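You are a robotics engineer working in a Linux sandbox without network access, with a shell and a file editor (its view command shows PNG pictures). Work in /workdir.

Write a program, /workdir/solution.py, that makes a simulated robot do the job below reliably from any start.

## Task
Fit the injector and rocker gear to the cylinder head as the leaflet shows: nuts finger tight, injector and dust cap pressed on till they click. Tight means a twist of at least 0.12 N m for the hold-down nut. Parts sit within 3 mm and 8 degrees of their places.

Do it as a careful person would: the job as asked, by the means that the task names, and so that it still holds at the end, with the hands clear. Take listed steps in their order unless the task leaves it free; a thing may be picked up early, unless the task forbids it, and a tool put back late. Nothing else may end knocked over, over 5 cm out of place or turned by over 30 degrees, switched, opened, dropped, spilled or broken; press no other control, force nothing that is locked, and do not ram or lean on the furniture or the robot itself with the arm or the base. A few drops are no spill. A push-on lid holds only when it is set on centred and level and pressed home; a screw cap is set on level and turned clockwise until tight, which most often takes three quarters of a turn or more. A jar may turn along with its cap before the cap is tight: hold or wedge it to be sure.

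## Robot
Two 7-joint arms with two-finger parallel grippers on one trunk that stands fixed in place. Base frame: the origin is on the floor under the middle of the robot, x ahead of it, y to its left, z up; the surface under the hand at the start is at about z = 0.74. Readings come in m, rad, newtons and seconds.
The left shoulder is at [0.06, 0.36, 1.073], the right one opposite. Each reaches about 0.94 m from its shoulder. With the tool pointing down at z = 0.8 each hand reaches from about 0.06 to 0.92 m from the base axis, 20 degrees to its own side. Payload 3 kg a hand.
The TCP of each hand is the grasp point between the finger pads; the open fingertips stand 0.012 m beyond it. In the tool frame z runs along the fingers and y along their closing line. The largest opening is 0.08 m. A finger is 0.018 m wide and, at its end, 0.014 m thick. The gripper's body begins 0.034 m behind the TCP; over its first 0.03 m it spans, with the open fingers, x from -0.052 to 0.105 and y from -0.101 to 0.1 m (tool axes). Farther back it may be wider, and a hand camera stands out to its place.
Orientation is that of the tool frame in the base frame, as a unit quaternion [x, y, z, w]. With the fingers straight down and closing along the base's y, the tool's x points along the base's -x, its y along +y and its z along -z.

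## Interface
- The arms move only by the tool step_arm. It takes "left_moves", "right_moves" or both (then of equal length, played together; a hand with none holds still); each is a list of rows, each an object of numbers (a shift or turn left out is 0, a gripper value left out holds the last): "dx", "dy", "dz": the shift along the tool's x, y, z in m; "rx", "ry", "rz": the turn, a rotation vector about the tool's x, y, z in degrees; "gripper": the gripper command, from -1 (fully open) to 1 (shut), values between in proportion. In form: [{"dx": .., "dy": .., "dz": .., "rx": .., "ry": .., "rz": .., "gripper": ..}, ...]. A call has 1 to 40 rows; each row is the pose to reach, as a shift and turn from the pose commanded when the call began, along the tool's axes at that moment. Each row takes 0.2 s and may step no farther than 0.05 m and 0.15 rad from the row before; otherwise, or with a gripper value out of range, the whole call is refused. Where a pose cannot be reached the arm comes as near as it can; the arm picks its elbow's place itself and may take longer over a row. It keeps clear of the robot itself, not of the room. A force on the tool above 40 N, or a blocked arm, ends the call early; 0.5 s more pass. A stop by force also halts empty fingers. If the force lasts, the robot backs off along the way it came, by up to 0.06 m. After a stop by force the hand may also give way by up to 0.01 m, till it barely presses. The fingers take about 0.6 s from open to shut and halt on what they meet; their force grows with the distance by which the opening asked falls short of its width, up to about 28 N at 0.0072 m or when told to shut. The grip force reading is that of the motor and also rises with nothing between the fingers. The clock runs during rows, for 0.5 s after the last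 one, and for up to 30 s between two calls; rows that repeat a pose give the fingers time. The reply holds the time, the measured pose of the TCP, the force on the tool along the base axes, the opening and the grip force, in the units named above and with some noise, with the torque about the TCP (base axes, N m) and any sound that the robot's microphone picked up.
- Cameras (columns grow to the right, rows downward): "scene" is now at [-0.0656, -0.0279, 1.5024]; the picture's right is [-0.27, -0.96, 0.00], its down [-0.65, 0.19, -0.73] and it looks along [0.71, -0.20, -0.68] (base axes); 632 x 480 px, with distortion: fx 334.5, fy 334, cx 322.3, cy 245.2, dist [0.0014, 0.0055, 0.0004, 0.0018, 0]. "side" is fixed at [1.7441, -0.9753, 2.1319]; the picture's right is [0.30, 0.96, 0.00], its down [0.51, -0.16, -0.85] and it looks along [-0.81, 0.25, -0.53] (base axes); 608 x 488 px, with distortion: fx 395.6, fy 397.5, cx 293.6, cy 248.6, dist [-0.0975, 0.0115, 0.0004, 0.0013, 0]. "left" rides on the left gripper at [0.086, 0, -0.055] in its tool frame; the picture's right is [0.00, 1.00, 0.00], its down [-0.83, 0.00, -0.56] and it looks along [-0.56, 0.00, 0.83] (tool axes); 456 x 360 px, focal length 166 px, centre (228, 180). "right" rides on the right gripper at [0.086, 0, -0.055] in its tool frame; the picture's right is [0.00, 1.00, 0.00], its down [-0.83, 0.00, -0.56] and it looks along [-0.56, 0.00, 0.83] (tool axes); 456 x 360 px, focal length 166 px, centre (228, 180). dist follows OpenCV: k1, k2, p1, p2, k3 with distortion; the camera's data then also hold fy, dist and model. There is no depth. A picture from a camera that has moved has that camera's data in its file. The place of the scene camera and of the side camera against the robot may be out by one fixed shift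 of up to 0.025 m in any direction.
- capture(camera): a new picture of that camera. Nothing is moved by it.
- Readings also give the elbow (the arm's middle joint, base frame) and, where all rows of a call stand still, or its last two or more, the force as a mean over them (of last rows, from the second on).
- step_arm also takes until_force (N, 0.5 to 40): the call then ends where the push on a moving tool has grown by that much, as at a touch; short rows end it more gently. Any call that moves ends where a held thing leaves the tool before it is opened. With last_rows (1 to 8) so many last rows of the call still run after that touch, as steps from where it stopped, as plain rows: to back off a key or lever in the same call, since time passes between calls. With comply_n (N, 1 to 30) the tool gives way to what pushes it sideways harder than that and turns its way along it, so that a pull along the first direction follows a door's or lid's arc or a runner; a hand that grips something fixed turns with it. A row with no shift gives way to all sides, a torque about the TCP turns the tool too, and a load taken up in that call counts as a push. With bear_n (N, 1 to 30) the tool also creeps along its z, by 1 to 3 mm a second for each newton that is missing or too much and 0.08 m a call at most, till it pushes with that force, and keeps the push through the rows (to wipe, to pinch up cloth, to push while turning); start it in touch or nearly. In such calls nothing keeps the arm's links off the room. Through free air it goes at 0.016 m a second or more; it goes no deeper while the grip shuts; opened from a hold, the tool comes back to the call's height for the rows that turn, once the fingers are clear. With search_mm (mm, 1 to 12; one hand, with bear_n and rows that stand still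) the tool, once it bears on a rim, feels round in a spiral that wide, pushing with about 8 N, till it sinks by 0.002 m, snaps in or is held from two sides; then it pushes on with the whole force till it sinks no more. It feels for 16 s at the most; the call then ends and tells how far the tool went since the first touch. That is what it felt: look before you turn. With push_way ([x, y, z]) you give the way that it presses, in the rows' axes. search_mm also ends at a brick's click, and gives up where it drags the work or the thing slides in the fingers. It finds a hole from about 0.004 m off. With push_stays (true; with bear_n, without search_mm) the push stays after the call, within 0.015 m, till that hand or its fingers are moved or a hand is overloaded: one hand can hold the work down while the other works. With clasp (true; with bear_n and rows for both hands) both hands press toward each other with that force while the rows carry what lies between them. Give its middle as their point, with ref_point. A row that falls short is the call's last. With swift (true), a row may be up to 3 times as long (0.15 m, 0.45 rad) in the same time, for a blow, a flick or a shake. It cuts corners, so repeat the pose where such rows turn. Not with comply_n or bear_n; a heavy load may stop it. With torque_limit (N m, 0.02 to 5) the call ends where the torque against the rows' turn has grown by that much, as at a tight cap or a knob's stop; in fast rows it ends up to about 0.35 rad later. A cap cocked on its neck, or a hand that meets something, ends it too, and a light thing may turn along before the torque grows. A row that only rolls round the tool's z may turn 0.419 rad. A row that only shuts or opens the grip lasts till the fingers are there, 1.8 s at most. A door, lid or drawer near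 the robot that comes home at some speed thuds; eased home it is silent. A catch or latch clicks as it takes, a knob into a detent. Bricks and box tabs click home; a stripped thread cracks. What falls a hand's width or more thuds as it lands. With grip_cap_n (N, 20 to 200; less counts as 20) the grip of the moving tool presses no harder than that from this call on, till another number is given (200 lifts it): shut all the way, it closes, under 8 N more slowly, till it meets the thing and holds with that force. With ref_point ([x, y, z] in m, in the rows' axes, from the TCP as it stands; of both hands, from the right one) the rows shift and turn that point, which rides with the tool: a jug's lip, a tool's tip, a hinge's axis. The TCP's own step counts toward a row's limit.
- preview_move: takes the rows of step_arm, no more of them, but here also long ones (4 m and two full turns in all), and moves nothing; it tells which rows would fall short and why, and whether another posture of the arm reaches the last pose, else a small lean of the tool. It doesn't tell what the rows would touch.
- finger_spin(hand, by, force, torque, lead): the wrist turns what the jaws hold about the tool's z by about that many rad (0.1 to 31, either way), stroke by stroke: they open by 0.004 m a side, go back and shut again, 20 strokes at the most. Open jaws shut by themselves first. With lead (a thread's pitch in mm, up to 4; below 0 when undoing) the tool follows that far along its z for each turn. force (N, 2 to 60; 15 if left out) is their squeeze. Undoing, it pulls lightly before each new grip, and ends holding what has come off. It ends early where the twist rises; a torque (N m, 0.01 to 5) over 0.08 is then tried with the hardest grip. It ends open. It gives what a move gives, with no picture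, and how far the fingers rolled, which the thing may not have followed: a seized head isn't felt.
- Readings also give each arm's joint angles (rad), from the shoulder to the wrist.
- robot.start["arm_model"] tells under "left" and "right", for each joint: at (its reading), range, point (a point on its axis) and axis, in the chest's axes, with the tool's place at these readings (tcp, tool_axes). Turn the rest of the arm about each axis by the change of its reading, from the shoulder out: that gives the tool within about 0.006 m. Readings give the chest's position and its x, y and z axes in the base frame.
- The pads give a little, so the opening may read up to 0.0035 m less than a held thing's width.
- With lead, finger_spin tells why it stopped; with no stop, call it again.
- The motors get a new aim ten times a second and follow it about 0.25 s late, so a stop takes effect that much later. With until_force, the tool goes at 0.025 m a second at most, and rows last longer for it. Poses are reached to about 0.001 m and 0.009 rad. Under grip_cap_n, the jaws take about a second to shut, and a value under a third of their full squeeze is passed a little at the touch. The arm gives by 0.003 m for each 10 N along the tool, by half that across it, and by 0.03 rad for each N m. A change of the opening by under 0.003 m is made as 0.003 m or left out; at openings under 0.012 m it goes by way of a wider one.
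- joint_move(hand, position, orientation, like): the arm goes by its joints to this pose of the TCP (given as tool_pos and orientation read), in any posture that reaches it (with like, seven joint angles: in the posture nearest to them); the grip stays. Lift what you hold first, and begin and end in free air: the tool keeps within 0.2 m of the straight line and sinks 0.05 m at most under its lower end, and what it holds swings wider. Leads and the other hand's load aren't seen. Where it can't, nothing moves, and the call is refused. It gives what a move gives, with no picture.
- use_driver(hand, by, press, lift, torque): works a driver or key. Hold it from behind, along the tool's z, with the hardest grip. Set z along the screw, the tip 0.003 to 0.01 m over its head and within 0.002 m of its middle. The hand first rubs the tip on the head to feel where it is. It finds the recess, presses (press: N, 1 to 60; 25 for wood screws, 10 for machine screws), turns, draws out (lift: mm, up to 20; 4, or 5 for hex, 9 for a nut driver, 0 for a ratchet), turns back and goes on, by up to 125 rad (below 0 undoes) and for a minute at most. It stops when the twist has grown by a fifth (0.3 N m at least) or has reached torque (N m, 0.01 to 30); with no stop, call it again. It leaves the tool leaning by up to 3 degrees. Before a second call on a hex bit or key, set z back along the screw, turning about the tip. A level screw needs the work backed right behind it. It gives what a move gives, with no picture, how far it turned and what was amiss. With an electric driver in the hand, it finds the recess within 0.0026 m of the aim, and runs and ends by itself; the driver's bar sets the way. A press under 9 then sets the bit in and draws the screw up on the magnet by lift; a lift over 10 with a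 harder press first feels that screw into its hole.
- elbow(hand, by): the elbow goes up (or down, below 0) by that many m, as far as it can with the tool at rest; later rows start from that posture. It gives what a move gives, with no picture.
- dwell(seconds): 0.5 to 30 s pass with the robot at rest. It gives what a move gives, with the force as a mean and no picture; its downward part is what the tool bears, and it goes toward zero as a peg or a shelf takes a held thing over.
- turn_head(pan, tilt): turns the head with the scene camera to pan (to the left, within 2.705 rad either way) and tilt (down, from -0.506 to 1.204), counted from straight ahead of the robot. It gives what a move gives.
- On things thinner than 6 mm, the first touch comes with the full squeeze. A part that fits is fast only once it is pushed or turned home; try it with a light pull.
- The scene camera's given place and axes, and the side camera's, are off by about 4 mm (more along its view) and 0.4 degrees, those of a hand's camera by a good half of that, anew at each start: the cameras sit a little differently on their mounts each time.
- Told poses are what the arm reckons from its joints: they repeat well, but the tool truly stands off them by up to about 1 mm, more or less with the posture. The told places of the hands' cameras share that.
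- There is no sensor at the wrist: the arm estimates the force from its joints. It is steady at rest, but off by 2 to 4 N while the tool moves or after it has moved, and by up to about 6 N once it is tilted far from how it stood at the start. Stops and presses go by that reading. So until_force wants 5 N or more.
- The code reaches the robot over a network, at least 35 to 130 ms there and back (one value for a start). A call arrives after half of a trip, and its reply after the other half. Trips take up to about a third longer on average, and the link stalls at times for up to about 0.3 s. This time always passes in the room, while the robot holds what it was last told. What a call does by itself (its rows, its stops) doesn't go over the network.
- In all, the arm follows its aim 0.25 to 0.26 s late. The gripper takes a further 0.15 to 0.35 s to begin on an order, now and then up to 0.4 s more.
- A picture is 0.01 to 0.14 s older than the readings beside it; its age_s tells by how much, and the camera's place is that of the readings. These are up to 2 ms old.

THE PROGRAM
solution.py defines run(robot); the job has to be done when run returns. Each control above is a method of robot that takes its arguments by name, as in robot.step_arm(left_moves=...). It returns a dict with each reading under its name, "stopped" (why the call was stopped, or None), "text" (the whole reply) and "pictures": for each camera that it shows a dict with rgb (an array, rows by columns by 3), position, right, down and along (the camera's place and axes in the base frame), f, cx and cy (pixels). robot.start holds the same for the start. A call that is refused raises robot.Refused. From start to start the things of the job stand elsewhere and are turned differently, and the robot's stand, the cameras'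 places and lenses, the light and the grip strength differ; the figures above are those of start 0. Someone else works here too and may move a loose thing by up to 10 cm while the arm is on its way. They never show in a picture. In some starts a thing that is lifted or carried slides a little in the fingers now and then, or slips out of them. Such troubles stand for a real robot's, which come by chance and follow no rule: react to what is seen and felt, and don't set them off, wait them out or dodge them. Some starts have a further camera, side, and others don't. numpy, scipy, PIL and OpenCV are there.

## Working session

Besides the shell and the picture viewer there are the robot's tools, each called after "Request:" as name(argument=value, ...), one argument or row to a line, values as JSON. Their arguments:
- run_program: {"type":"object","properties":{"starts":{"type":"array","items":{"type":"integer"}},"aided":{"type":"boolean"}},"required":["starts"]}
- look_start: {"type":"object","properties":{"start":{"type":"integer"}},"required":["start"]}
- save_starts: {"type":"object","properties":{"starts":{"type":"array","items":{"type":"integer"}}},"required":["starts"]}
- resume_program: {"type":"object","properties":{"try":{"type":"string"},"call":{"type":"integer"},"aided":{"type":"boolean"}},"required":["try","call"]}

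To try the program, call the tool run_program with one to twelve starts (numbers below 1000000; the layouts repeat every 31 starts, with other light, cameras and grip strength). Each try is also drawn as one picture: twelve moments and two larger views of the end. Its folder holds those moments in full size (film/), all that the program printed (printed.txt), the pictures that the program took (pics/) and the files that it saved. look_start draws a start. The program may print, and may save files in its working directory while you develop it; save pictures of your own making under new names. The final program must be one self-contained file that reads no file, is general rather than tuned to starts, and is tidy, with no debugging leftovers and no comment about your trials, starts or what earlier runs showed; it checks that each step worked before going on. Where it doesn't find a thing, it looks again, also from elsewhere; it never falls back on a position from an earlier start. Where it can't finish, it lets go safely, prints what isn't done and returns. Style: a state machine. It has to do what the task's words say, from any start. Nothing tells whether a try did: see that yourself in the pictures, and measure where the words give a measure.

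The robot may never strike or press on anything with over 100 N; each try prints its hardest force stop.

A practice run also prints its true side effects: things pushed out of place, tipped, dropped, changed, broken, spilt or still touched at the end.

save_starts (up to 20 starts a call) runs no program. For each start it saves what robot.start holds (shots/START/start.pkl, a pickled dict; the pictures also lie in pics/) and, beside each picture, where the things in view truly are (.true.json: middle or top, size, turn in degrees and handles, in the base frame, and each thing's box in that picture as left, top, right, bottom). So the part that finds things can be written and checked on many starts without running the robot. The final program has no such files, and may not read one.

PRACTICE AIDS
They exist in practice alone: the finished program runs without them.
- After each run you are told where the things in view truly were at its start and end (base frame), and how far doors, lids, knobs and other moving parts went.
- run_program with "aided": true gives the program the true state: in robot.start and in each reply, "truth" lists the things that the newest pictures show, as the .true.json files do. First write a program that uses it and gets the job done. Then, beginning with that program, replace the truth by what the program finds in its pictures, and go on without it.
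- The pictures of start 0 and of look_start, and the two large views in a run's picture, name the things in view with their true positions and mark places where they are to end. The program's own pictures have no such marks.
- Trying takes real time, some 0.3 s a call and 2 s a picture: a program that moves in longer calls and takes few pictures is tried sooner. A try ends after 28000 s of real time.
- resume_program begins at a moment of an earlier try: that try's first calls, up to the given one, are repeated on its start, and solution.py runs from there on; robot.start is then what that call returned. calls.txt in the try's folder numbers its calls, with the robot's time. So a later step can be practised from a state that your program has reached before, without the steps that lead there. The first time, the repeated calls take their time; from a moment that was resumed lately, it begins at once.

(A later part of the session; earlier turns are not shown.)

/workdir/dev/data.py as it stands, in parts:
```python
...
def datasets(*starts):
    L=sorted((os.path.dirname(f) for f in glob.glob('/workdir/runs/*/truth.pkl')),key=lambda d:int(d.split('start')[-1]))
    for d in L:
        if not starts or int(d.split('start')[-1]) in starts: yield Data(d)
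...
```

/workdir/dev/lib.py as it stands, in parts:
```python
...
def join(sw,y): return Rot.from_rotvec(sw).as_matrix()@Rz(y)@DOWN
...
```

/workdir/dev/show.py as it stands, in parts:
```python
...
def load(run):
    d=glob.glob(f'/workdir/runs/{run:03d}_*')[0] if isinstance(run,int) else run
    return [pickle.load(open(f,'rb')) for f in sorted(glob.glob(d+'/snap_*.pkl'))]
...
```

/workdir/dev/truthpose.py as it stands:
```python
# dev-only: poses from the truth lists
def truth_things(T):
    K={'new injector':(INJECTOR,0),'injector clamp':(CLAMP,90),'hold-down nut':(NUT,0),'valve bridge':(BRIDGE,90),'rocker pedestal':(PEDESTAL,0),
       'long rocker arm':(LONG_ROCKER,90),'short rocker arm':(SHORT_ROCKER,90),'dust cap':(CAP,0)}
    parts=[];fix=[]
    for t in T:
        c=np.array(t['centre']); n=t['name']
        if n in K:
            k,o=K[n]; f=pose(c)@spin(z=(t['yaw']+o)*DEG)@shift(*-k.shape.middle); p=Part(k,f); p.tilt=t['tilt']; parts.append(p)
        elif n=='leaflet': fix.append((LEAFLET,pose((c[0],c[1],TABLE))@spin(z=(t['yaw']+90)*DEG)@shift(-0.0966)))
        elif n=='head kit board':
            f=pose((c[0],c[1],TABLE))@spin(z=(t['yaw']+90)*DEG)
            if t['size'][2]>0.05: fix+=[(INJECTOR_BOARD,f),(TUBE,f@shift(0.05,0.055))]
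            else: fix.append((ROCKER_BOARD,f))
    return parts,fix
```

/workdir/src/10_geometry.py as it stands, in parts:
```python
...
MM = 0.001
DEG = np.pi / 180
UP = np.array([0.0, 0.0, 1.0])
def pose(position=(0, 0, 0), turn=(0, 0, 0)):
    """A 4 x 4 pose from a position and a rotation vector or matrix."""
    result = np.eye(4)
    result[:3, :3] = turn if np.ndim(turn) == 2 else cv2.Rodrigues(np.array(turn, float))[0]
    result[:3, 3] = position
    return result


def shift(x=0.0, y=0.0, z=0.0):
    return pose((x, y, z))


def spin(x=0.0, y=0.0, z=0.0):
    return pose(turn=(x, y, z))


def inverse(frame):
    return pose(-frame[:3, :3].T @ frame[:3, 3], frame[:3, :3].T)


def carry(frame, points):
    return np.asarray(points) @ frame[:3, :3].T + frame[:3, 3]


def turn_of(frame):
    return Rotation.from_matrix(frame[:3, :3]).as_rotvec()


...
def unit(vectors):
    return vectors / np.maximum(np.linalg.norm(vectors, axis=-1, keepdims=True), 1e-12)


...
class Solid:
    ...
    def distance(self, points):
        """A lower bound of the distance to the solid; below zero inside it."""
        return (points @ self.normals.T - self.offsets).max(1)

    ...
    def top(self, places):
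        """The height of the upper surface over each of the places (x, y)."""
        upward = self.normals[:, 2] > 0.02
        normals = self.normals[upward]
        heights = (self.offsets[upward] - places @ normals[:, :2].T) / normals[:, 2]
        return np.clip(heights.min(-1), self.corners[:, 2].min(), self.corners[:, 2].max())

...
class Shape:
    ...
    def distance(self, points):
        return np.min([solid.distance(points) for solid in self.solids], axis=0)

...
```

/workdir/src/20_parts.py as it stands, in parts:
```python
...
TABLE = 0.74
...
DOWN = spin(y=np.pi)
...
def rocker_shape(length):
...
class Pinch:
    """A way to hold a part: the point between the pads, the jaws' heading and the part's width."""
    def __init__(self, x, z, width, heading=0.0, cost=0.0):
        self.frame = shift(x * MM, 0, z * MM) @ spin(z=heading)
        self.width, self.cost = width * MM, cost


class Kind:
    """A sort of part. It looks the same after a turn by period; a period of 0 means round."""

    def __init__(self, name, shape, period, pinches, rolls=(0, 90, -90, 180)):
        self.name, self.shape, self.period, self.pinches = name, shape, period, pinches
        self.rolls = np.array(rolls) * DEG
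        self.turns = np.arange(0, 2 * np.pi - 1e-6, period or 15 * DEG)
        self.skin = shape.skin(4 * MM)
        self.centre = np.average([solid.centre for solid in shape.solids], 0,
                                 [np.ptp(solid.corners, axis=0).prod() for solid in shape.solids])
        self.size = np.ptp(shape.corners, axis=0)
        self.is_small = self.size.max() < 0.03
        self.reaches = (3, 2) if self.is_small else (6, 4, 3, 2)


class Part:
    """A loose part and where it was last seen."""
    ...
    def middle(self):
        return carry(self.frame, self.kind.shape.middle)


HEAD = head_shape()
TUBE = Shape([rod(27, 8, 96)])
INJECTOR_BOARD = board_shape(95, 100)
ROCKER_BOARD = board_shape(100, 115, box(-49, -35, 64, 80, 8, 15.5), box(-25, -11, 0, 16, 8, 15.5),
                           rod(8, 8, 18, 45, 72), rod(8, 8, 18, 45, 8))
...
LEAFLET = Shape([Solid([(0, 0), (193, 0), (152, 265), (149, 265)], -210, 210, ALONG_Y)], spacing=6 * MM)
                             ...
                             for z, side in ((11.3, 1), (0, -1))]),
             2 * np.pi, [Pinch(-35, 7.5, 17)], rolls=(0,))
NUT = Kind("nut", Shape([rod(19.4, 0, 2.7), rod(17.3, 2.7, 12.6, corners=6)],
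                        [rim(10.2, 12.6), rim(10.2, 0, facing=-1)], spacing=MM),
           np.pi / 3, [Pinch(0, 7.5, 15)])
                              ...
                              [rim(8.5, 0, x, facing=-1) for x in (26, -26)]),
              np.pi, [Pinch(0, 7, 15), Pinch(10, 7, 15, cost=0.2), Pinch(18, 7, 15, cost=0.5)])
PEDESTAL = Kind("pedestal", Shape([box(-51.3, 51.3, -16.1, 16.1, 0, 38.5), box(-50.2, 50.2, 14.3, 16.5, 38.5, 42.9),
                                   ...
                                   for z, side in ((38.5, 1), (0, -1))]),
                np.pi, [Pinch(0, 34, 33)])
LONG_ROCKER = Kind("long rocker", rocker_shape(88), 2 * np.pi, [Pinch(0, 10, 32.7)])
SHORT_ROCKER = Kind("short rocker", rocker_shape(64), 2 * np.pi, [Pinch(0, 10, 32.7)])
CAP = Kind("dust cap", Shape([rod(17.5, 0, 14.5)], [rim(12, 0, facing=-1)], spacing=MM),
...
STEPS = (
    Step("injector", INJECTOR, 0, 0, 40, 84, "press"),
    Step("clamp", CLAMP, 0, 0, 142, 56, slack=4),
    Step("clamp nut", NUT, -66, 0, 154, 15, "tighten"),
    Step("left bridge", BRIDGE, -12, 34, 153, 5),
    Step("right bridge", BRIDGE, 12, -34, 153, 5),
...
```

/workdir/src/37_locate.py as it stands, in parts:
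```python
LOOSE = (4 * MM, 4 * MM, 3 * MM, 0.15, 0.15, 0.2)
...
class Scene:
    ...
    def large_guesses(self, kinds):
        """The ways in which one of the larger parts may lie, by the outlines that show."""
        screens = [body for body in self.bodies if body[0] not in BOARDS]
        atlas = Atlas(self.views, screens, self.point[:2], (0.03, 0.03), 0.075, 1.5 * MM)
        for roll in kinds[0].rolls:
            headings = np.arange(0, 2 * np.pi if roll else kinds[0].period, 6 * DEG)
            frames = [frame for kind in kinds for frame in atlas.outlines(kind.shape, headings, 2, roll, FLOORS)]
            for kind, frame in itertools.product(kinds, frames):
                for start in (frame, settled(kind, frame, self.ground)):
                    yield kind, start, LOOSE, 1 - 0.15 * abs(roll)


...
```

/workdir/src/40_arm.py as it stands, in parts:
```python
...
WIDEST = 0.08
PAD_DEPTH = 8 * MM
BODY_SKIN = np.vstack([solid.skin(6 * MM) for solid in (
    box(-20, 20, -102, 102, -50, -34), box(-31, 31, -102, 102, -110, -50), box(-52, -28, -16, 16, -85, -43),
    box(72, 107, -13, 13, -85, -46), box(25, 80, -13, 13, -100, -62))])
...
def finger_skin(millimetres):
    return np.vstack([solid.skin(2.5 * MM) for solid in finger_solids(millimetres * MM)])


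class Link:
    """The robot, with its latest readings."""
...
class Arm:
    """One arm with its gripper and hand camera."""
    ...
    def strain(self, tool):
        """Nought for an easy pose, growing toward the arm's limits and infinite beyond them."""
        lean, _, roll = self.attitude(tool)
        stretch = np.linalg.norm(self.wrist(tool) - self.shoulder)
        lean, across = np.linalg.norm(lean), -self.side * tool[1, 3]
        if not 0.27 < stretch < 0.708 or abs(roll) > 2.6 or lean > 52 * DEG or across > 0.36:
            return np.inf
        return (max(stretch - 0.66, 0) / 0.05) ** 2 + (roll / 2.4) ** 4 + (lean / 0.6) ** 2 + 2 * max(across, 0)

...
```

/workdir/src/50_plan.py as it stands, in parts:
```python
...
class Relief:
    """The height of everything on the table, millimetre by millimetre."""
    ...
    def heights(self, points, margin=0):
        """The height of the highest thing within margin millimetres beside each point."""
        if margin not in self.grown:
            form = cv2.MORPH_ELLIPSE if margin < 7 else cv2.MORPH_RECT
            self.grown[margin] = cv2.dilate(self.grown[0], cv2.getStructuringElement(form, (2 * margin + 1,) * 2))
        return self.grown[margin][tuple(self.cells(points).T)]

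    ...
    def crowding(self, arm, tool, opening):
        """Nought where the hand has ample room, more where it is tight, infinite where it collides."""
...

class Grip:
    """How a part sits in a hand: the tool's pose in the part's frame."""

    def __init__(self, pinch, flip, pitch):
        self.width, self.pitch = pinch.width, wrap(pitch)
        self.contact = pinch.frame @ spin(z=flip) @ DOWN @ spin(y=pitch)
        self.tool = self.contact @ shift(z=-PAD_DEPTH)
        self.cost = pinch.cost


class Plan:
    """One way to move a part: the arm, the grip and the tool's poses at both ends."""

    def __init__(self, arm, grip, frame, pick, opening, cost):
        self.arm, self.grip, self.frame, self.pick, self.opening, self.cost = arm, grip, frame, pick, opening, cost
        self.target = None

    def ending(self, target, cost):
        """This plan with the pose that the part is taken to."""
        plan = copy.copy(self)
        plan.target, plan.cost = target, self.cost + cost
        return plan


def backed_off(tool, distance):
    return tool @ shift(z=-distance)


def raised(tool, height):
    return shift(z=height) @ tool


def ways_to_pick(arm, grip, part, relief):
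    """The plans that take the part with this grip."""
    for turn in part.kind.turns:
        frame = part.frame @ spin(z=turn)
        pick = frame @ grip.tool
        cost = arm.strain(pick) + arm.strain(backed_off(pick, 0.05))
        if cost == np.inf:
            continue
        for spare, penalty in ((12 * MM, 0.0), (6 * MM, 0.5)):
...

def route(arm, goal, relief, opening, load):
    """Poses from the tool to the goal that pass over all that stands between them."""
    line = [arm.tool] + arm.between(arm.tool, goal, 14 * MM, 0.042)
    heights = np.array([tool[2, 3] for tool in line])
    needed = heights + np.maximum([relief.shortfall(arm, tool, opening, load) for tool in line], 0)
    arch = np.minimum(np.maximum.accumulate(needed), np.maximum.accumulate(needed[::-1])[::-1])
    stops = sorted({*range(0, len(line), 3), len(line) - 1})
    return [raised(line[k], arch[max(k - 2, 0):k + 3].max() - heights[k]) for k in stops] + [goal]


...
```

```bash
cd /workdir && python3 - <<'E'
s=open('src/37_locate.py').read()
s=s.replace("yield kind, start, LOOSE, 1 - 0.15 * abs(roll)","yield kind, start, LOOSE, 0.5 if roll else 1.0")
open('src/37_locate.py','w').write(s)

s=open('src/20_parts.py').read()
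s=s.replace("2 * np.pi, [Pinch(-35, 7.5, 17)], rolls=(0,))","""2 * np.pi, [Pinch(-35, 7, 17)] + [Pinch(x, 7, width, heading, 2) for x, width in ((0, 34.8), (-66, 25.8))
                                               for heading in (0, 45, 90, 135)], rolls=(0,))""")
s=s.replace("np.pi, [Pinch(0, 7, 15), Pinch(10, 7, 15, cost=0.2), Pinch(18, 7, 15, cost=0.5)])","np.pi, [Pinch(x, 7, 15, cost=abs(x) / 25) for x in (0, 10, -10, 20, -20)] + [Pinch(0, 7, 68, 90, 3)])")
s=s.replace("np.pi, [Pinch(0, 34, 33)])","np.pi, [Pinch(x, 32, 33, cost=abs(x) / 25) for x in (0, 18, -18, 38, -38)])")
s=s.replace("rocker_shape(88), 2 * np.pi, [Pinch(0, 10, 32.7)])","rocker_shape(88), 2 * np.pi, rocker_pinches(-25, -50, -75))")
s=s.replace("rocker_shape(64), 2 * np.pi, [Pinch(0, 10, 32.7)])","rocker_shape(64), 2 * np.pi, rocker_pinches(-25, -50))")
s=s.replace("self.frame = shift(x * MM, 0, z * MM) @ spin(z=heading)","self.frame = shift(x * MM, 0, z * MM) @ spin(z=heading * DEG)")
s=s.replace('''class Kind:''','''def rocker_pinches(*along_arm):
    return [Pinch(0, 10, 32.4)] + [Pinch(x, 15, 15, cost=0.5 + abs(x) / 25) for x in (25, *along_arm)]


class Kind:''')
open('src/20_parts.py','w').write(s)

s=open('src/40_arm.py').read()
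s=s.replace("PAD_DEPTH = 8 * MM\n","FINGERTIP = 12 * MM\n")
s=s.replace("if not 0.27 < stretch < 0.708 or","if not 0.27 < stretch < 0.713 or")
open('src/40_arm.py','w').write(s)

s=open('src/50_plan.py').read()
i=s.index('class Grip:'); j=s.index('def route')
s=s[:i]+'''class Grip:
    """How a part sits in a hand. The fingertips reach by depth past the pinch; tool is in the part's frame."""

    def __init__(self, pinch, flip, pitch, depth):
        self.width, self.pitch, self.depth = pinch.width, pitch, depth
        self.contact = pinch.frame @ spin(z=flip) @ DOWN @ spin(y=pitch)
        self.tool = self.contact @ shift(z=depth - FINGERTIP)
        self.cost = pinch.cost + min(abs(pitch) / (25 * DEG), 1.5) + (4 * MM - depth) / (4 * MM)


@functools.lru_cache(maxsize=None)
def grips_for(kind):
    """The grips in which the fingers touch the part at the pinch alone."""
    pitches = (0, 4, 12, 24, 35, 45) + ((56, 90, 112, 135) if kind.is_small else ())
    grips = [Grip(pinch, flip, pitch * DEG, depth * MM)
             for pinch, flip, depth in itertools.product(kind.pinches, (0,) if kind.is_small else (0, np.pi), (4, 1.5, -1))
             for pitch in {*pitches, *np.negative(pitches)}]
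    return [grip for grip in grips if clears(kind, grip.tool, grip.width + 2 * MM, 0)]


def clears(kind, tool, opening, margin):
    hand = np.vstack([finger_skin(round(opening / MM)), BODY_SKIN[BODY_SKIN[:, 2] > -55 * MM]])
    return kind.shape.distance(carry(tool, hand)).min() > margin


class Approach:
    """How the open hand stands to a grip before it shuts; shutting then draws the part into that grip."""

    def __init__(self, spare, roll, twist, aside):
        self.spare, self.roll, self.twist, self.aside = spare * MM, roll * DEG, twist * DEG, aside
        self.cost = (12 - spare) / 10 + abs(roll) / 6 + abs(twist) / 12 + 2.5 * abs(aside)

    def stance(self, kind, grip):
        """The tool's pose in the part's frame, and the opening."""
        needed = grip.width + self.spare + 14 * MM * abs(np.sin(self.roll))
        needed += abs(np.sin(self.twist)) * (7 if kind.is_small else 20) * MM
        aside = self.aside * max(WIDEST - needed, 0) / 2
        contact = pose(grip.contact[:3, 3]) @ spin(z=self.twist) @ pose(turn=grip.contact[:3, :3]) @ spin(x=self.roll)
        return contact @ shift(0, aside, grip.depth - FINGERTIP), min(needed + 2 * abs(aside), WIDEST)


APPROACHES = [Approach(*values) for values in itertools.product((12, 6), (0, 10, -10, 20, -20), (0, 20, -20), (0, 1, -1))]


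class Plan:
    """One way to move a part: the arm, the grip, the tool's pose to pick it up, and where it goes."""

    def __init__(self, arm, grip, frame, pick, opening, cost, target, to_seat):
        self.arm, self.grip, self.frame, self.pick, self.opening = arm, grip, frame, pick, opening
        self.cost, self.target, self.to_seat = cost, target, to_seat


def backed_off(tool, distance):
    return tool @ shift(z=-distance)


def raised(tool, height):
    return shift(z=height) @ tool


def withdrawn(tool, distance):
    """The tool drawn back as steeply as what lies between its fingers allows."""
    return shift(*distance * unit(UP - tool[:3, 1] * tool[2, 1])) @ tool


class Planner:
    """Finds the easiest way to bring a part to its seat, or to a better place on the table first."""

    DETOUR = 5.0

    def __init__(self, arms, part, step, relief):
        self.arms, self.part, self.kind, self.step, self.relief = arms, part, part.kind, step, relief
        self.seating, self.ending = functools.cache(self.seating), functools.cache(self.ending)

    def best(self, arms=None, limit=30.0):
        best = None
        options = [(grip.cost + approach.cost, grip, approach) for grip in grips_for(self.kind) for approach in APPROACHES
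                   if self.kind.period or not approach.twist]
        for cost, grip, approach in sorted(options, key=lambda option: option[0]):
            if cost >= limit:
                break
            for plan in self.plans(arms or self.arms, grip, approach, lambda: limit):
                best, limit = plan, plan.cost
        return best

    def plans(self, arms, grip, approach, limit):
        stance, opening = approach.stance(self.kind, grip)
        for frame in self.part.frame @ self.kind.turns:
            pick = frame @ stance
            if pick[2, 2] > -0.6 or abs(pick[2, 1]) > 0.45:
                continue
            for arm in arms:
                end_cost, target, to_seat = self.ending(arm, grip, approach.cost < 2.4)
                cost = grip.cost + approach.cost + end_cost
                if cost < limit():
                    cost += arm.strain(pick) + arm.strain(withdrawn(pick, 0.05))
                if cost < limit():
                    cost += self.relief.crowding(arm, pick, opening)
                if cost < limit() and self.relief.crowding(arm, withdrawn(pick, 0.03), opening) < np.inf \\
                        and clears(self.kind, stance, opening, 1.5 * MM):
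                    yield Plan(arm, grip, frame, pick, opening, cost, target, to_seat)

    def ending(self, arm, grip, may_seat):
        """The cost of all that follows the grip, the part's next pose, and whether that is its seat."""
        cost, seat = self.seating(arm, grip) if may_seat else (np.inf, None)
        if cost < self.DETOUR:
            return cost, seat, True
        return min((cost, seat, True), (*self.setting_down(arm, grip), False), key=lambda option: option[0])

    def seating(self, arm, grip):
        """The cost of seating the part with this grip, and its turn on the seat in the head's frame."""
        step, best = self.step, (np.inf, None)
        if abs(grip.pitch) > (5 if step.finish else 25) * DEG or grip.depth < 1 * MM:
            return best
        for seat in step.seat @ self.kind.turns:
            tool = raised(arm.head @ seat @ grip.tool, step.slack)
            cost = arm.strain(tool) + arm.strain(raised(tool, step.entry + 0.012)) + 3 * bool(step.finish and grip.pitch)
            if cost < best[0]:
                cost += self.relief.crowding(arm, tool, grip.width + 5 * MM)
                best = min(best, (cost, seat), key=lambda option: option[0])
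        return best

    def setting_down(self, arm, grip):
        best = (np.inf, None)
        on_side = abs(grip.pitch) > 60 * DEG
        for cost, frame in self.stopovers:
            if on_side:
                frame, cost = settled_on_side(self.kind, frame, np.sign(grip.pitch)), cost + 2 * self.DETOUR
            tool = frame @ grip.tool
            cost += self.DETOUR + 2 * arm.strain(tool)
            if cost < best[0]:
                cost += self.relief.crowding(arm, raised(tool, 0.7 * MM), grip.width + 8 * MM)
                best = min(best, (cost, frame), key=lambda option: option[0])
        return best

    @functools.cached_property
    def stopovers(self):
        """Poses on roomy spots of the table, each with the cost of going on to the seat from there."""
        head, radius = self.arms[0].head[:3, 3], round(self.kind.size.max() / MM / 2) + 22
        spots = np.array([head + (x, y, 0) for x in np.arange(-0.24, 0.13, 0.03) for y in np.arange(-0.48, 0.49, 0.04)])
        spots = spots[(self.relief.heights(spots, radius) < TABLE + MM) & (self.relief.heights(spots, 110) < TABLE + 0.06)]
        spots = sorted(spots, key=lambda spot: max(np.linalg.norm(spot - arm.shoulder) for arm in self.arms))
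        onward = sorted(((grip.cost + self.seating(arm, grip)[0], arm, grip) for arm in self.arms
                         for grip in grips_for(self.kind)), key=lambda option: option[0])[:4]
        poses = []
        for (x, y, _), heading in itertools.product(spots[:12:3] + spots[12::8], np.arange(0, 360, 30) * DEG):
            frame = shift(x, y, TABLE) @ spin(z=heading) @ shift(*-self.kind.shape.middle[:2])
            poses.append((min(cost + 2 * arm.strain(frame @ turn @ grip.tool) for cost, arm, grip in onward
                              for turn in self.kind.turns[::len(self.kind.turns) // 3 or 1]), frame))
        return sorted(poses, key=lambda option: option[0])[:60]


def settled_on_side(kind, upright, side):
    """The upright pose of a small part tipped over, so that a hand pitched to that side is on top."""
    frame = upright @ spin(y=-side * (103 if kind is NUT else 90) * DEG)
    return raised(frame, TABLE - carry(frame, kind.shape.corners)[:, 2].min())


'''+s[j:]
open('src/50_plan.py','w').write(s)
s=open('src/20_parts.py').read()
s=s.replace("self.turns = np.arange(0, 2 * np.pi - 1e-6, period or 15 * DEG)","self.turns = np.array([spin(z=turn) for turn in np.arange(0, 2 * np.pi - 1e-6, period or 15 * DEG)])")
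open('src/20_parts.py','w').write(s)
E
cat > dev/mk_layouts.py <<'E'
exec(open('/workdir/dev/data.py').read())
R={}
for f in ('/workdir/dev/loc_big0.pkl','/workdir/dev/loc_big16.pkl'): R.update(pickle.load(open(f,'rb')))
L={}
for da in datasets():
    P=[]; cnt={}
    for k,p in enumerate(da.parts):
        cnt[p.kind.name]=cnt.get(p.kind.name,0)+1
        if cnt[p.kind.name]>{'nut':3,'bridge':2}.get(p.kind.name,1): continue
        f=p.frame
        if (da.start,k) in R and p.tilt>3 and (da.start,k)!=(8,5): f=R[da.start,k][1]
        P.append((p.kind.name,f))
    fx=[(n,f) for s,f in da.fix for n,q in dict(LEAFLET=LEAFLET,TUBE=TUBE,A=INJECTOR_BOARD,B=ROCKER_BOARD).items() if q is s]
    L[da.start]=(pose(np.round(da.head['right'][:3,3],2)),fx,P)
pickle.dump(L,open('/workdir/dev/layouts.pkl','wb')); print({s:len(l[2]) for s,l in L.items() if len(l[2])!=11})
E
cat > dev/t_plan.py <<'E'
exec(open('/workdir/dev/data.py').read())
L=pickle.load(open('/workdir/dev/layouts.pkl','rb')); K={s.kind.name:s.kind for s in STEPS}; SH=dict(LEAFLET=LEAFLET,TUBE=TUBE,A=INJECTOR_BOARD,B=ROCKER_BOARD)
class R: pass
def desc(pl,pick_only=False):
    g=pl.grip; rel=inverse(pl.frame@g.tool)@pl.pick
    return f"{pl.arm.name[0]}{pl.cost:.0f}"+(f"p{g.pitch/DEG:.0f}" if g.pitch else '')+(f"x{g.contact[0,3]*1000:.0f}" if g.contact[0,3] not in (0,-0.035) else '')+(f"d{g.depth*1000:.0f}" if g.depth<0.003 else '')+('~%.0f'%(np.linalg.norm(turn_of(rel))/DEG) if np.linalg.norm(turn_of(rel))>0.01 else '')+('O' if pl.opening>0.079 else '')
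for s in map(int,sys.argv[1:]):
    r=R(); r.start=pickle.load(open(f'/workdir/shots/{s}/start.pkl','rb')); link=Link(r); arms=[Arm(link,n) for n in('left','right')]
    head,fx,P=L[s]; fix=[(SH[n],f) for n,f in fx]; parts=[Part(K[n],f) for n,f in P]
    for a in arms:a.head=head
    seated=[];out=[];t=time.time()
    for st in STEPS:
        txt=''
        for hop in range(4):
            opts=[]
            for p in parts:
                if p.kind is st.kind:
                    rel=Relief([(HEAD,head)]+fix+seated+[(q.kind.shape,q.frame) for q in parts if q is not p])
                    pl=Planner(arms,p,st,rel).best(limit=min([o[0].cost for o in opts]+[45]))
                    if pl: opts.append((pl,p))
            if not opts:
                c=[p for p in parts if p.kind is st.kind][0]; txt+=f'--{st.name}{(c.middle-head[:3,3])[:2]}'; parts.remove(c); break
            pl,p=min(opts,key=lambda o:o[0].cost); txt+=desc(pl)
            if pl.to_seat: parts.remove(p); break
            p.frame=pl.target; txt+='>'
        else: txt+='LOOP'; parts.remove(p)
        out.append(txt); seated.append((st.kind.shape,head@st.seat))
    print(s,' '.join(out),f'({time.time()-t:.0f}s)',flush=True)
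E
python3 dev/mk_layouts.py; time (timeout 500 python3 dev/t_plan.py $(seq 0 15) > /tmp/a.txt 2>&1 & timeout 500 python3 dev/t_plan.py $(seq 16 30) > /tmp/b.txt 2>&1; wait); cat /tmp/a.txt /tmp/b.txt
```

```text
{}
0 r1 r1 r1 r1p-12x10 r15p-24d2O>r1p4x10 r1 r12x25~20>r0 r0 r2 l5>r0 r1 (48s)
1 l1 r1 l1 r2p-12x10 r3p-12x10d2 r1p-4 r5 r1 r4 --right rocker nut[0.18 0.11] l1 (20s)
2 l1 r1 l1 r2p-4x-10 --right bridge[ 0.22 -0.11] r1p-4 r1p-4 r2p-4x25 l7p-4 l10p12d2>r0 l1 (48s)
3 l0 l2 l1 r2p-12x-10 r2p4x10 r1 r11x-25O>r1p-4 r1 l0 l1 l0 (15s)
4 l5>r0 l3p-12d2 r3d2~10 r2p-4x10 r1x20d2 r1 r3x25 r0 l7p-4>r0 l7p4d2>r0 r1 (14s)
5 l0 l1 l1 r2p-12x10 l4p4x-10~20 r2p-4 r1 r1p-4 l6p-4~20 l8p-12d2>r0 l8p12d-1>r0 (18s)
6 l1 r1 l1 r2p-12x-10 r12p-12d-1~10>r2p4x10 r1 r1d2 r0 l2 --right rocker nut[0.15 0.03] --dust cap[0.2  0.03] (44s)
7 l1 l10~20>r1 l1 r2p12x10 r8p-24x10d2~20 r14p-24x38~26>r1 r1 r2~20 r1 l6>r0 l1 (43s)
8 l0 l2p4d2 l0 r2p12x10 r2p4x10 l1 l4x-50~20 r1 l0 l0 l0 (10s)
9 l1 l3p4d2 r0 r4x-20d2~20 r8p-24x10d2~20 r1 r1 r0 l2 l7p4>r0 l1 (27s)
10 l0 l1 l1 r2x-20d2 r3p4x10 l2 --long rocker[ 0.12 -0.12] r2p4 l0 l9p24d2>r0 l0 (15s)
11 l0 l5p-12d2~20 l1 r2p-12x10 r2p4x10 r1p-4 r7d2~10 r1 l0 l2~20 l0 (17s)
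12 r1 r2p-4d2 r1 r2x20d2 r6p-4x10d2~10 r1 r2p12 r1 r4~20 l8p12d2>r0 r0 (24s)
13 r1 r2 r1 r2p-12x-10 r1x20d2 r1 r11p-4x-25O>r0 r2 r5d2~10 r9p-24d2>r0 r4d2~10 (23s)
14 r0 r2 r0 r2p-12x10 r14p-24d2O>r1p4x10 r1 r2 r7p-24~20 r0 --right rocker nut[0.21 0.06] l23p-112d-1>r17p90>r17p90>r17p90>LOOP (48s)
15 l1 l8>r1 l1 r2p-12x-10 r2p4x10 r10p-12x38>r1p-4 r6p-4x25~10 r2x-25 l6p-4 r11p-24d2~20>r0 l1 (30s)
16 l0 l1 l1 r2p-12x-10 r2x20d2 r1 r2d2 r7p12x-25~10 l0 r1 l0 (14s)
17 r0 r2p-4d2 r0 r2x20d2 r2x20d2 r6x18d2~10 r0 r5p4~20 r4d2~10 --right rocker nut[0.04 0.16] r1 (19s)
18 r10p-24>r0 r3 l2 r2p-12x-10 r4p4x20 --pedestal[ 0.02 -0.39] r13p12x-75>r2p-12 r2p4 r10p-4~20 l14p24d-1>r2 r0 (31s)
19 l1 l2 l1 r2p-12x-10 r2p4x10 r1 r11p-12x-25O>r0 r1 r5d2 r18p45d-1O>r0 r0 (22s)
20 l5>r0 l3p12d2 r1 r1p-12x10 r1p4x10 r7p12x38d2~20 r0 r1 r1 l8p-4~20>r0 r0 (16s)
21 r4~10 l3p-12d2 l3~20 r2x20d2 r2p4x10 r1 r1 r5p-12~20 l8p-12d-1>r0 l9p-12d2~10>r0 l18p-90d-1>r17p90>r17p90>r17p90>LOOP (23s)
22 l0 l2p-4d2 l1 r2p-12x10 r3p-4x10 r1 r0 r1 l7p-12d2>r0 --right rocker nut[0.17 0.01] l1 (13s)
23 l2 l2 r0 r2x-20d2 r3p-12x10 r1 r3p-4~20 r0 l5>r0 l8p4~20>r0 l18p-90d2>r17p90>r17p90>r17p90>LOOP (19s)
24 r1 r4p4d2~20 r1 r2p-4x-10 r2x20d2 r1 r0 r0 r2 r5d2~10 r0 (12s)
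25 l1 l2 r0 r2p-12x-10 r3p4x10~20 r1 r2p-4d2 r2p12 r2 l10p-24d2>r0 l1 (15s)
26 l0 l3p4d2 r1 r2p-12x10 r13p-24x20d-1>r2p4x10 r1 r0 r0 l7d2~20 l9p-24d2>r0 --dust cap[0.14 0.09] (41s)
27 l0 l1 l4p4 r2x20d2 r6p-12x20 r6>l1p-4 l2 r1p-12 l9p-24d2>l1 r12p-24d2>l2 l1 (32s)
28 l1 l1 l1 r2p-12x-10 r2p4x10 r1p-4 r2p4 r12p-24~20>r1 r2 l6p4>r0 l1 (19s)
29 l1 l2 l1 r2p-12x-10 r2p4x10d2 r11p-12~20>r1 r2p12 r4p-12 r1 l11p-24d2~10>r0 l1 (21s)
30 l1 l2 r0 r2p-12x-10 r2p4x10 r1 r1p-4 r1p-4d2 r1 r1 l1 (7s)
real	7m24.155s
user	12m18.395s
sys	0m3.913s
```

```bash
cd /workdir && ls . src dev && wc -l src/*.py && cat build.sh && cat src/00_head.py src/10_geometry.py
```

```text
.:
build.sh
dev
pics
runs
shots
solution.py
src
start0
view

dev:
aid1.py
closeups.py
collect.py
core0.py
data.py
head0.pkl
layouts.pkl
lib.py
loc_big0.pkl
loc_big16.pkl
loc_nut.pkl
loc_small0.pkl
loc_small1.pkl
m_all.py
m_head.py
m_head2.py
m_parts.py
measure.py
mk_layouts.py
ortho.py
recal.py
show.py
small.pkl
small.py
t_atlas.py
t_det.py
t_det2.py
t_fg.py
t_fit.py
t_fix.py
t_loc.py
t_loc3.py
t_map.py
t_nut0.py
t_nut1.py
t_nut2.py
t_nut3.py
t_plan.py
t_yel.py
tri.py
truth_all.py
truthpose.py
wrap.py

src:
00_head.py
10_geometry.py
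20_parts.py
30_vision.py
35_atlas.py
37_locate.py
40_arm.py
50_plan.py
60_job.py
   10 src/00_head.py
  236 src/10_geometry.py
  132 src/20_parts.py
  202 src/30_vision.py
  109 src/35_atlas.py
  140 src/37_locate.py
  150 src/40_arm.py
  252 src/50_plan.py
  194 src/60_job.py
 1425 total
#!/bin/bash
# usage: build.sh [dev files...]  -> solution.py
cd /workdir; cat src/*.py "$@" > solution.py; python3 -c "import ast;ast.parse(open('solution.py').read())" && wc -l solution.py
"""Fits the injector and the rocker gear to the cylinder head, in the order of the leaflet."""
import copy
import functools
import itertools

import cv2
import numpy as np
from scipy.optimize import linprog
from scipy.spatial.transform import Rotation


# ---------------------------------------------------------------- rigid motions

MM = 0.001
DEG = np.pi / 180
UP = np.array([0.0, 0.0, 1.0])


def pose(position=(0, 0, 0), turn=(0, 0, 0)):
    """A 4 x 4 pose from a position and a rotation vector or matrix."""
    result = np.eye(4)
    result[:3, :3] = turn if np.ndim(turn) == 2 else cv2.Rodrigues(np.array(turn, float))[0]
    result[:3, 3] = position
    return result


def shift(x=0.0, y=0.0, z=0.0):
    return pose((x, y, z))


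def spin(x=0.0, y=0.0, z=0.0):
    return pose(turn=(x, y, z))


def inverse(frame):
    return pose(-frame[:3, :3].T @ frame[:3, 3], frame[:3, :3].T)


def carry(frame, points):
    return np.asarray(points) @ frame[:3, :3].T + frame[:3, 3]


def turn_of(frame):
    return Rotation.from_matrix(frame[:3, :3]).as_rotvec()


def yaw_of(frame):
    return np.arctan2(frame[1, 0] - frame[0, 1], frame[0, 0] + frame[1, 1])


def lean_of(frame):
    return np.arccos(np.clip(frame[2, 2], -1, 1))


def nudged(frame, step):
    """The frame shifted by step[:3] and turned about its own origin by step[3:], in outer axes."""
    return pose(frame[:3, 3] + step[:3], spin(*step[3:6])[:3, :3] @ frame[:3, :3])


def swing(start, end):
    """The shortest rotation vector that takes one unit vector to another."""
    axis = np.cross(start, end)
    size = np.linalg.norm(axis)
    if size < 1e-9:
        return np.zeros(3) if np.dot(start, end) > 0 else np.array([np.pi, 0, 0])
    return axis / size * np.arctan2(size, np.dot(start, end))


def wrap(angle, period=2 * np.pi):
    return (angle + period / 2) % period - period / 2


def unit(vectors):
    return vectors / np.maximum(np.linalg.norm(vectors, axis=-1, keepdims=True), 1e-12)


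def gap(first, second):
    """The distance between the origins of two poses."""
    return np.linalg.norm(first[:3, 3] - second[:3, 3])


# ---------------------------------------------------------------- shapes

ALONG_Y = spin(x=np.pi / 2)
ALONG_X = pose(turn=np.array([[0.0, 0, 1], [1, 0, 0], [0, 1, 0]]))


def circle(radius, x=0.0, y=0.0, corners=32):
    angles = np.arange(corners) * 2 * np.pi / corners
    return np.c_[x + radius * np.cos(angles), y + radius * np.sin(angles)]


def oblong(x0, x1, y0, y1, radius=0.0):
    if not radius:
        return np.array([(x0, y0), (x1, y0), (x1, y1), (x0, y1)], float)
    centres = [(x1 - radius, y1 - radius), (x0 + radius, y1 - radius),
               (x0 + radius, y0 + radius), (x1 - radius, y0 + radius)]
    angles = np.linspace(0, np.pi / 2, 6)
    return np.array([(x + radius * np.cos(a + k * np.pi / 2), y + radius * np.sin(a + k * np.pi / 2))
                     for k, (x, y) in enumerate(centres) for a in angles])


class Solid:
    """A convex prism, given in millimetres by its anticlockwise outline and two heights."""

    def __init__(self, outline, z0, z1, place=np.eye(4)):
        outline = np.asarray(outline, float)
        count = len(outline)
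        sides = unit(np.roll(outline, -1, 0) - outline)
        self.low = carry(place, np.c_[outline, np.full(count, z0)]) * MM
        self.high = carry(place, np.c_[outline, np.full(count, z1)]) * MM
        self.axis = place[:3, 2]
        self.sides = np.c_[sides[:, 1], -sides[:, 0], np.zeros(count)] @ place[:3, :3].T
        self.normals = np.vstack([self.sides, self.axis, -self.axis])
        self.offsets = (self.normals * np.vstack([self.low, self.high[:1], self.low[:1]])).sum(1)
        self.corners = np.vstack([self.low, self.high])
        self.centre = self.corners.mean(0)
        self.radius = np.linalg.norm(self.corners - self.centre, axis=1).max()

    def distance(self, points):
        """A lower bound of the distance to the solid; below zero inside it."""
        return (points @ self.normals.T - self.offsets).max(1)

    def hides(self, eye, points, skin):
        """Which points lie behind the solid, grown by skin, as seen from the eye."""
        rays = points - eye
        hidden = np.zeros(len(points), bool)
        off_axis = np.linalg.norm(np.cross(unit(rays), self.centre - eye), axis=1)
        near = np.flatnonzero(off_axis < self.radius + 2 * abs(skin))
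        if len(near):
            rate = rays[near] @ self.normals.T
            rate[np.abs(rate) < 1e-12] = 1e-12
            crossing = (self.offsets + skin - self.normals @ eye) / rate
            enter = np.where(rate < 0, crossing, 0).max(1)
            leave = np.where(rate > 0, crossing, 1).min(1)
            hidden[near] = np.maximum(enter, 0) < np.minimum(leave, 1)
        return hidden

    def top(self, places):
        """The height of the upper surface over each of the places (x, y)."""
        upward = self.normals[:, 2] > 0.02
        normals = self.normals[upward]
        heights = (self.offsets[upward] - places @ normals[:, :2].T) / normals[:, 2]
        return np.clip(heights.min(-1), self.corners[:, 2].min(), self.corners[:, 2].max())

    def moved(self, frame):
        twin = copy.copy(self)
        twin.corners, twin.normals = carry(frame, self.corners), self.normals @ frame[:3, :3].T
        twin.offsets = self.offsets + twin.normals @ frame[:3, 3]
        return twin

    def skin(self, spacing):
        """Points all over the surface."""
        def steps(length):
            return np.linspace(0, 1, int(np.linalg.norm(length, axis=-1).max() / spacing) + 2)[:, None]
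        ring = np.vstack([a + steps(b - a)[:-1] * (b - a) for a, b in zip(self.low, np.roll(self.low, -1, 0))])
        rise, spokes = self.high[0] - self.low[0], ring - self.low.mean(0)
        walls = (ring + steps(rise)[:, None] * rise).reshape(-1, 3)
        floor = (ring - steps(spokes)[1:, None] * spokes).reshape(-1, 3)
        points = np.vstack([walls, floor, floor + rise])
        return points[np.unique(np.round(points / spacing * 1.5), axis=0, return_index=True)[1]]

    def edges(self):
        """Each edge as its two ends and the normals of the two faces that meet there."""
        count = len(self.low)
        for k in range(count):
            after = (k + 1) % count
            yield self.low[k], self.low[after], self.sides[k], -self.axis
            yield self.high[k], self.high[after], self.sides[k], self.axis
            yield self.low[k], self.high[k], self.sides[k - 1], self.sides[k]


def box(x0, x1, y0, y1, z0, z1, radius=0.0):
    return Solid(oblong(x0, x1, y0, y1, radius), z0, z1)


def rod(diameter, z0, z1, x=0.0, y=0.0, place=np.eye(4), corners=32):
    return Solid(circle(diameter / 2, x, y, corners), z0, z1, place)


def rim(diameter, z, x=0.0, y=0.0, facing=1.0):
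    """The edges of a round hole in a level face."""
    ring = np.c_[circle(diameter / 2, x, y, 24), np.full(24, z)] * MM
    return [(ring[k - 1], ring[k], facing * UP, facing * UP) for k in range(24)]


class Shape:
    """A rigid body: its solids, and points strewn along the edges that a camera can see."""

    def __init__(self, solids, rims=(), hulls=(), spacing=1.5 * MM):
        self.solids = list(solids) + list(hulls)
        self.holes = [np.array([edge[0] for edge in edges]) for edges in rims]
        edges = [edge for solid in solids for edge in solid.edges()] + [e for r in rims for e in r]
        start, end, first, second = (np.array(column) for column in zip(*edges))
        lengths = np.linalg.norm(end - start, axis=1)
        counts = self.share_out(lengths, spacing)
        which = np.repeat(np.arange(len(edges)), counts)
        along = np.concatenate([(np.arange(n) + 0.5) / n for n in counts])
        points = start[which] + (end - start)[which] * along[:, None]
        first, second = first[which], second[which]
        keep = self.exposed(points, first, second)
        self.points, self.first, self.second = points[keep], first[keep], second[keep]
        self.tangents = unit(end - start)[which][keep]
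        self.lengths = (lengths / counts)[which][keep]
        bend = (self.first * self.second).sum(1)
        self.sharp = (bend < 0.9) | (bend > 1 - 1e-9)
        self.corners = np.vstack([solid.corners for solid in solids])
        self.middle = (self.corners.min(0) + self.corners.max(0)) / 2

    @staticmethod
    def share_out(lengths, spacing):
        return np.maximum(np.round(lengths / spacing), 1).astype(int)

    def exposed(self, points, first, second):
        """Drops points that are buried in a solid or lie where two faces run on flush."""
        def inside(direction):
            return self.distance(points + 0.2 * MM * direction) < -0.02 * MM
        crease = np.abs((first * second).sum(1)) < 0.9
        one, other, both = inside(first - second), inside(second - first), inside(first + second)
        return ~np.where(crease, (one & other) | ((one | other) & ~both), both)

    def skin(self, spacing):
        """Points all over the surface, but for the mouths of the holes."""
        points = np.vstack([solid.skin(spacing) for solid in self.solids])
        for ring in self.holes:
            points = points[np.linalg.norm(points - ring.mean(0), axis=1) > np.ptp(ring[:, 0]) / 2 + 0.5 * MM]
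        return points

    def distance(self, points):
        return np.min([solid.distance(points) for solid in self.solids], axis=0)

    def hides(self, eye, points, skin):
        hidden = np.zeros(len(points), bool)
        for solid in self.solids:
            hidden[~hidden] = solid.hides(eye, points[~hidden], skin)
        return hidden

    def seen_from(self, eye):
        """The indices of the edge points that show, and which of them are on an outline."""
        to_eye = unit(eye - self.points)
        one, other = (to_eye * self.first).sum(1), (to_eye * self.second).sum(1)
        outline = one * other < 0
        shown = np.flatnonzero(outline | (self.sharp & (one > 0.05) & (other > 0.05)))
        shown = shown[~self.hides(eye, self.points[shown], -0.25 * MM)]
        return shown, outline[shown]
```

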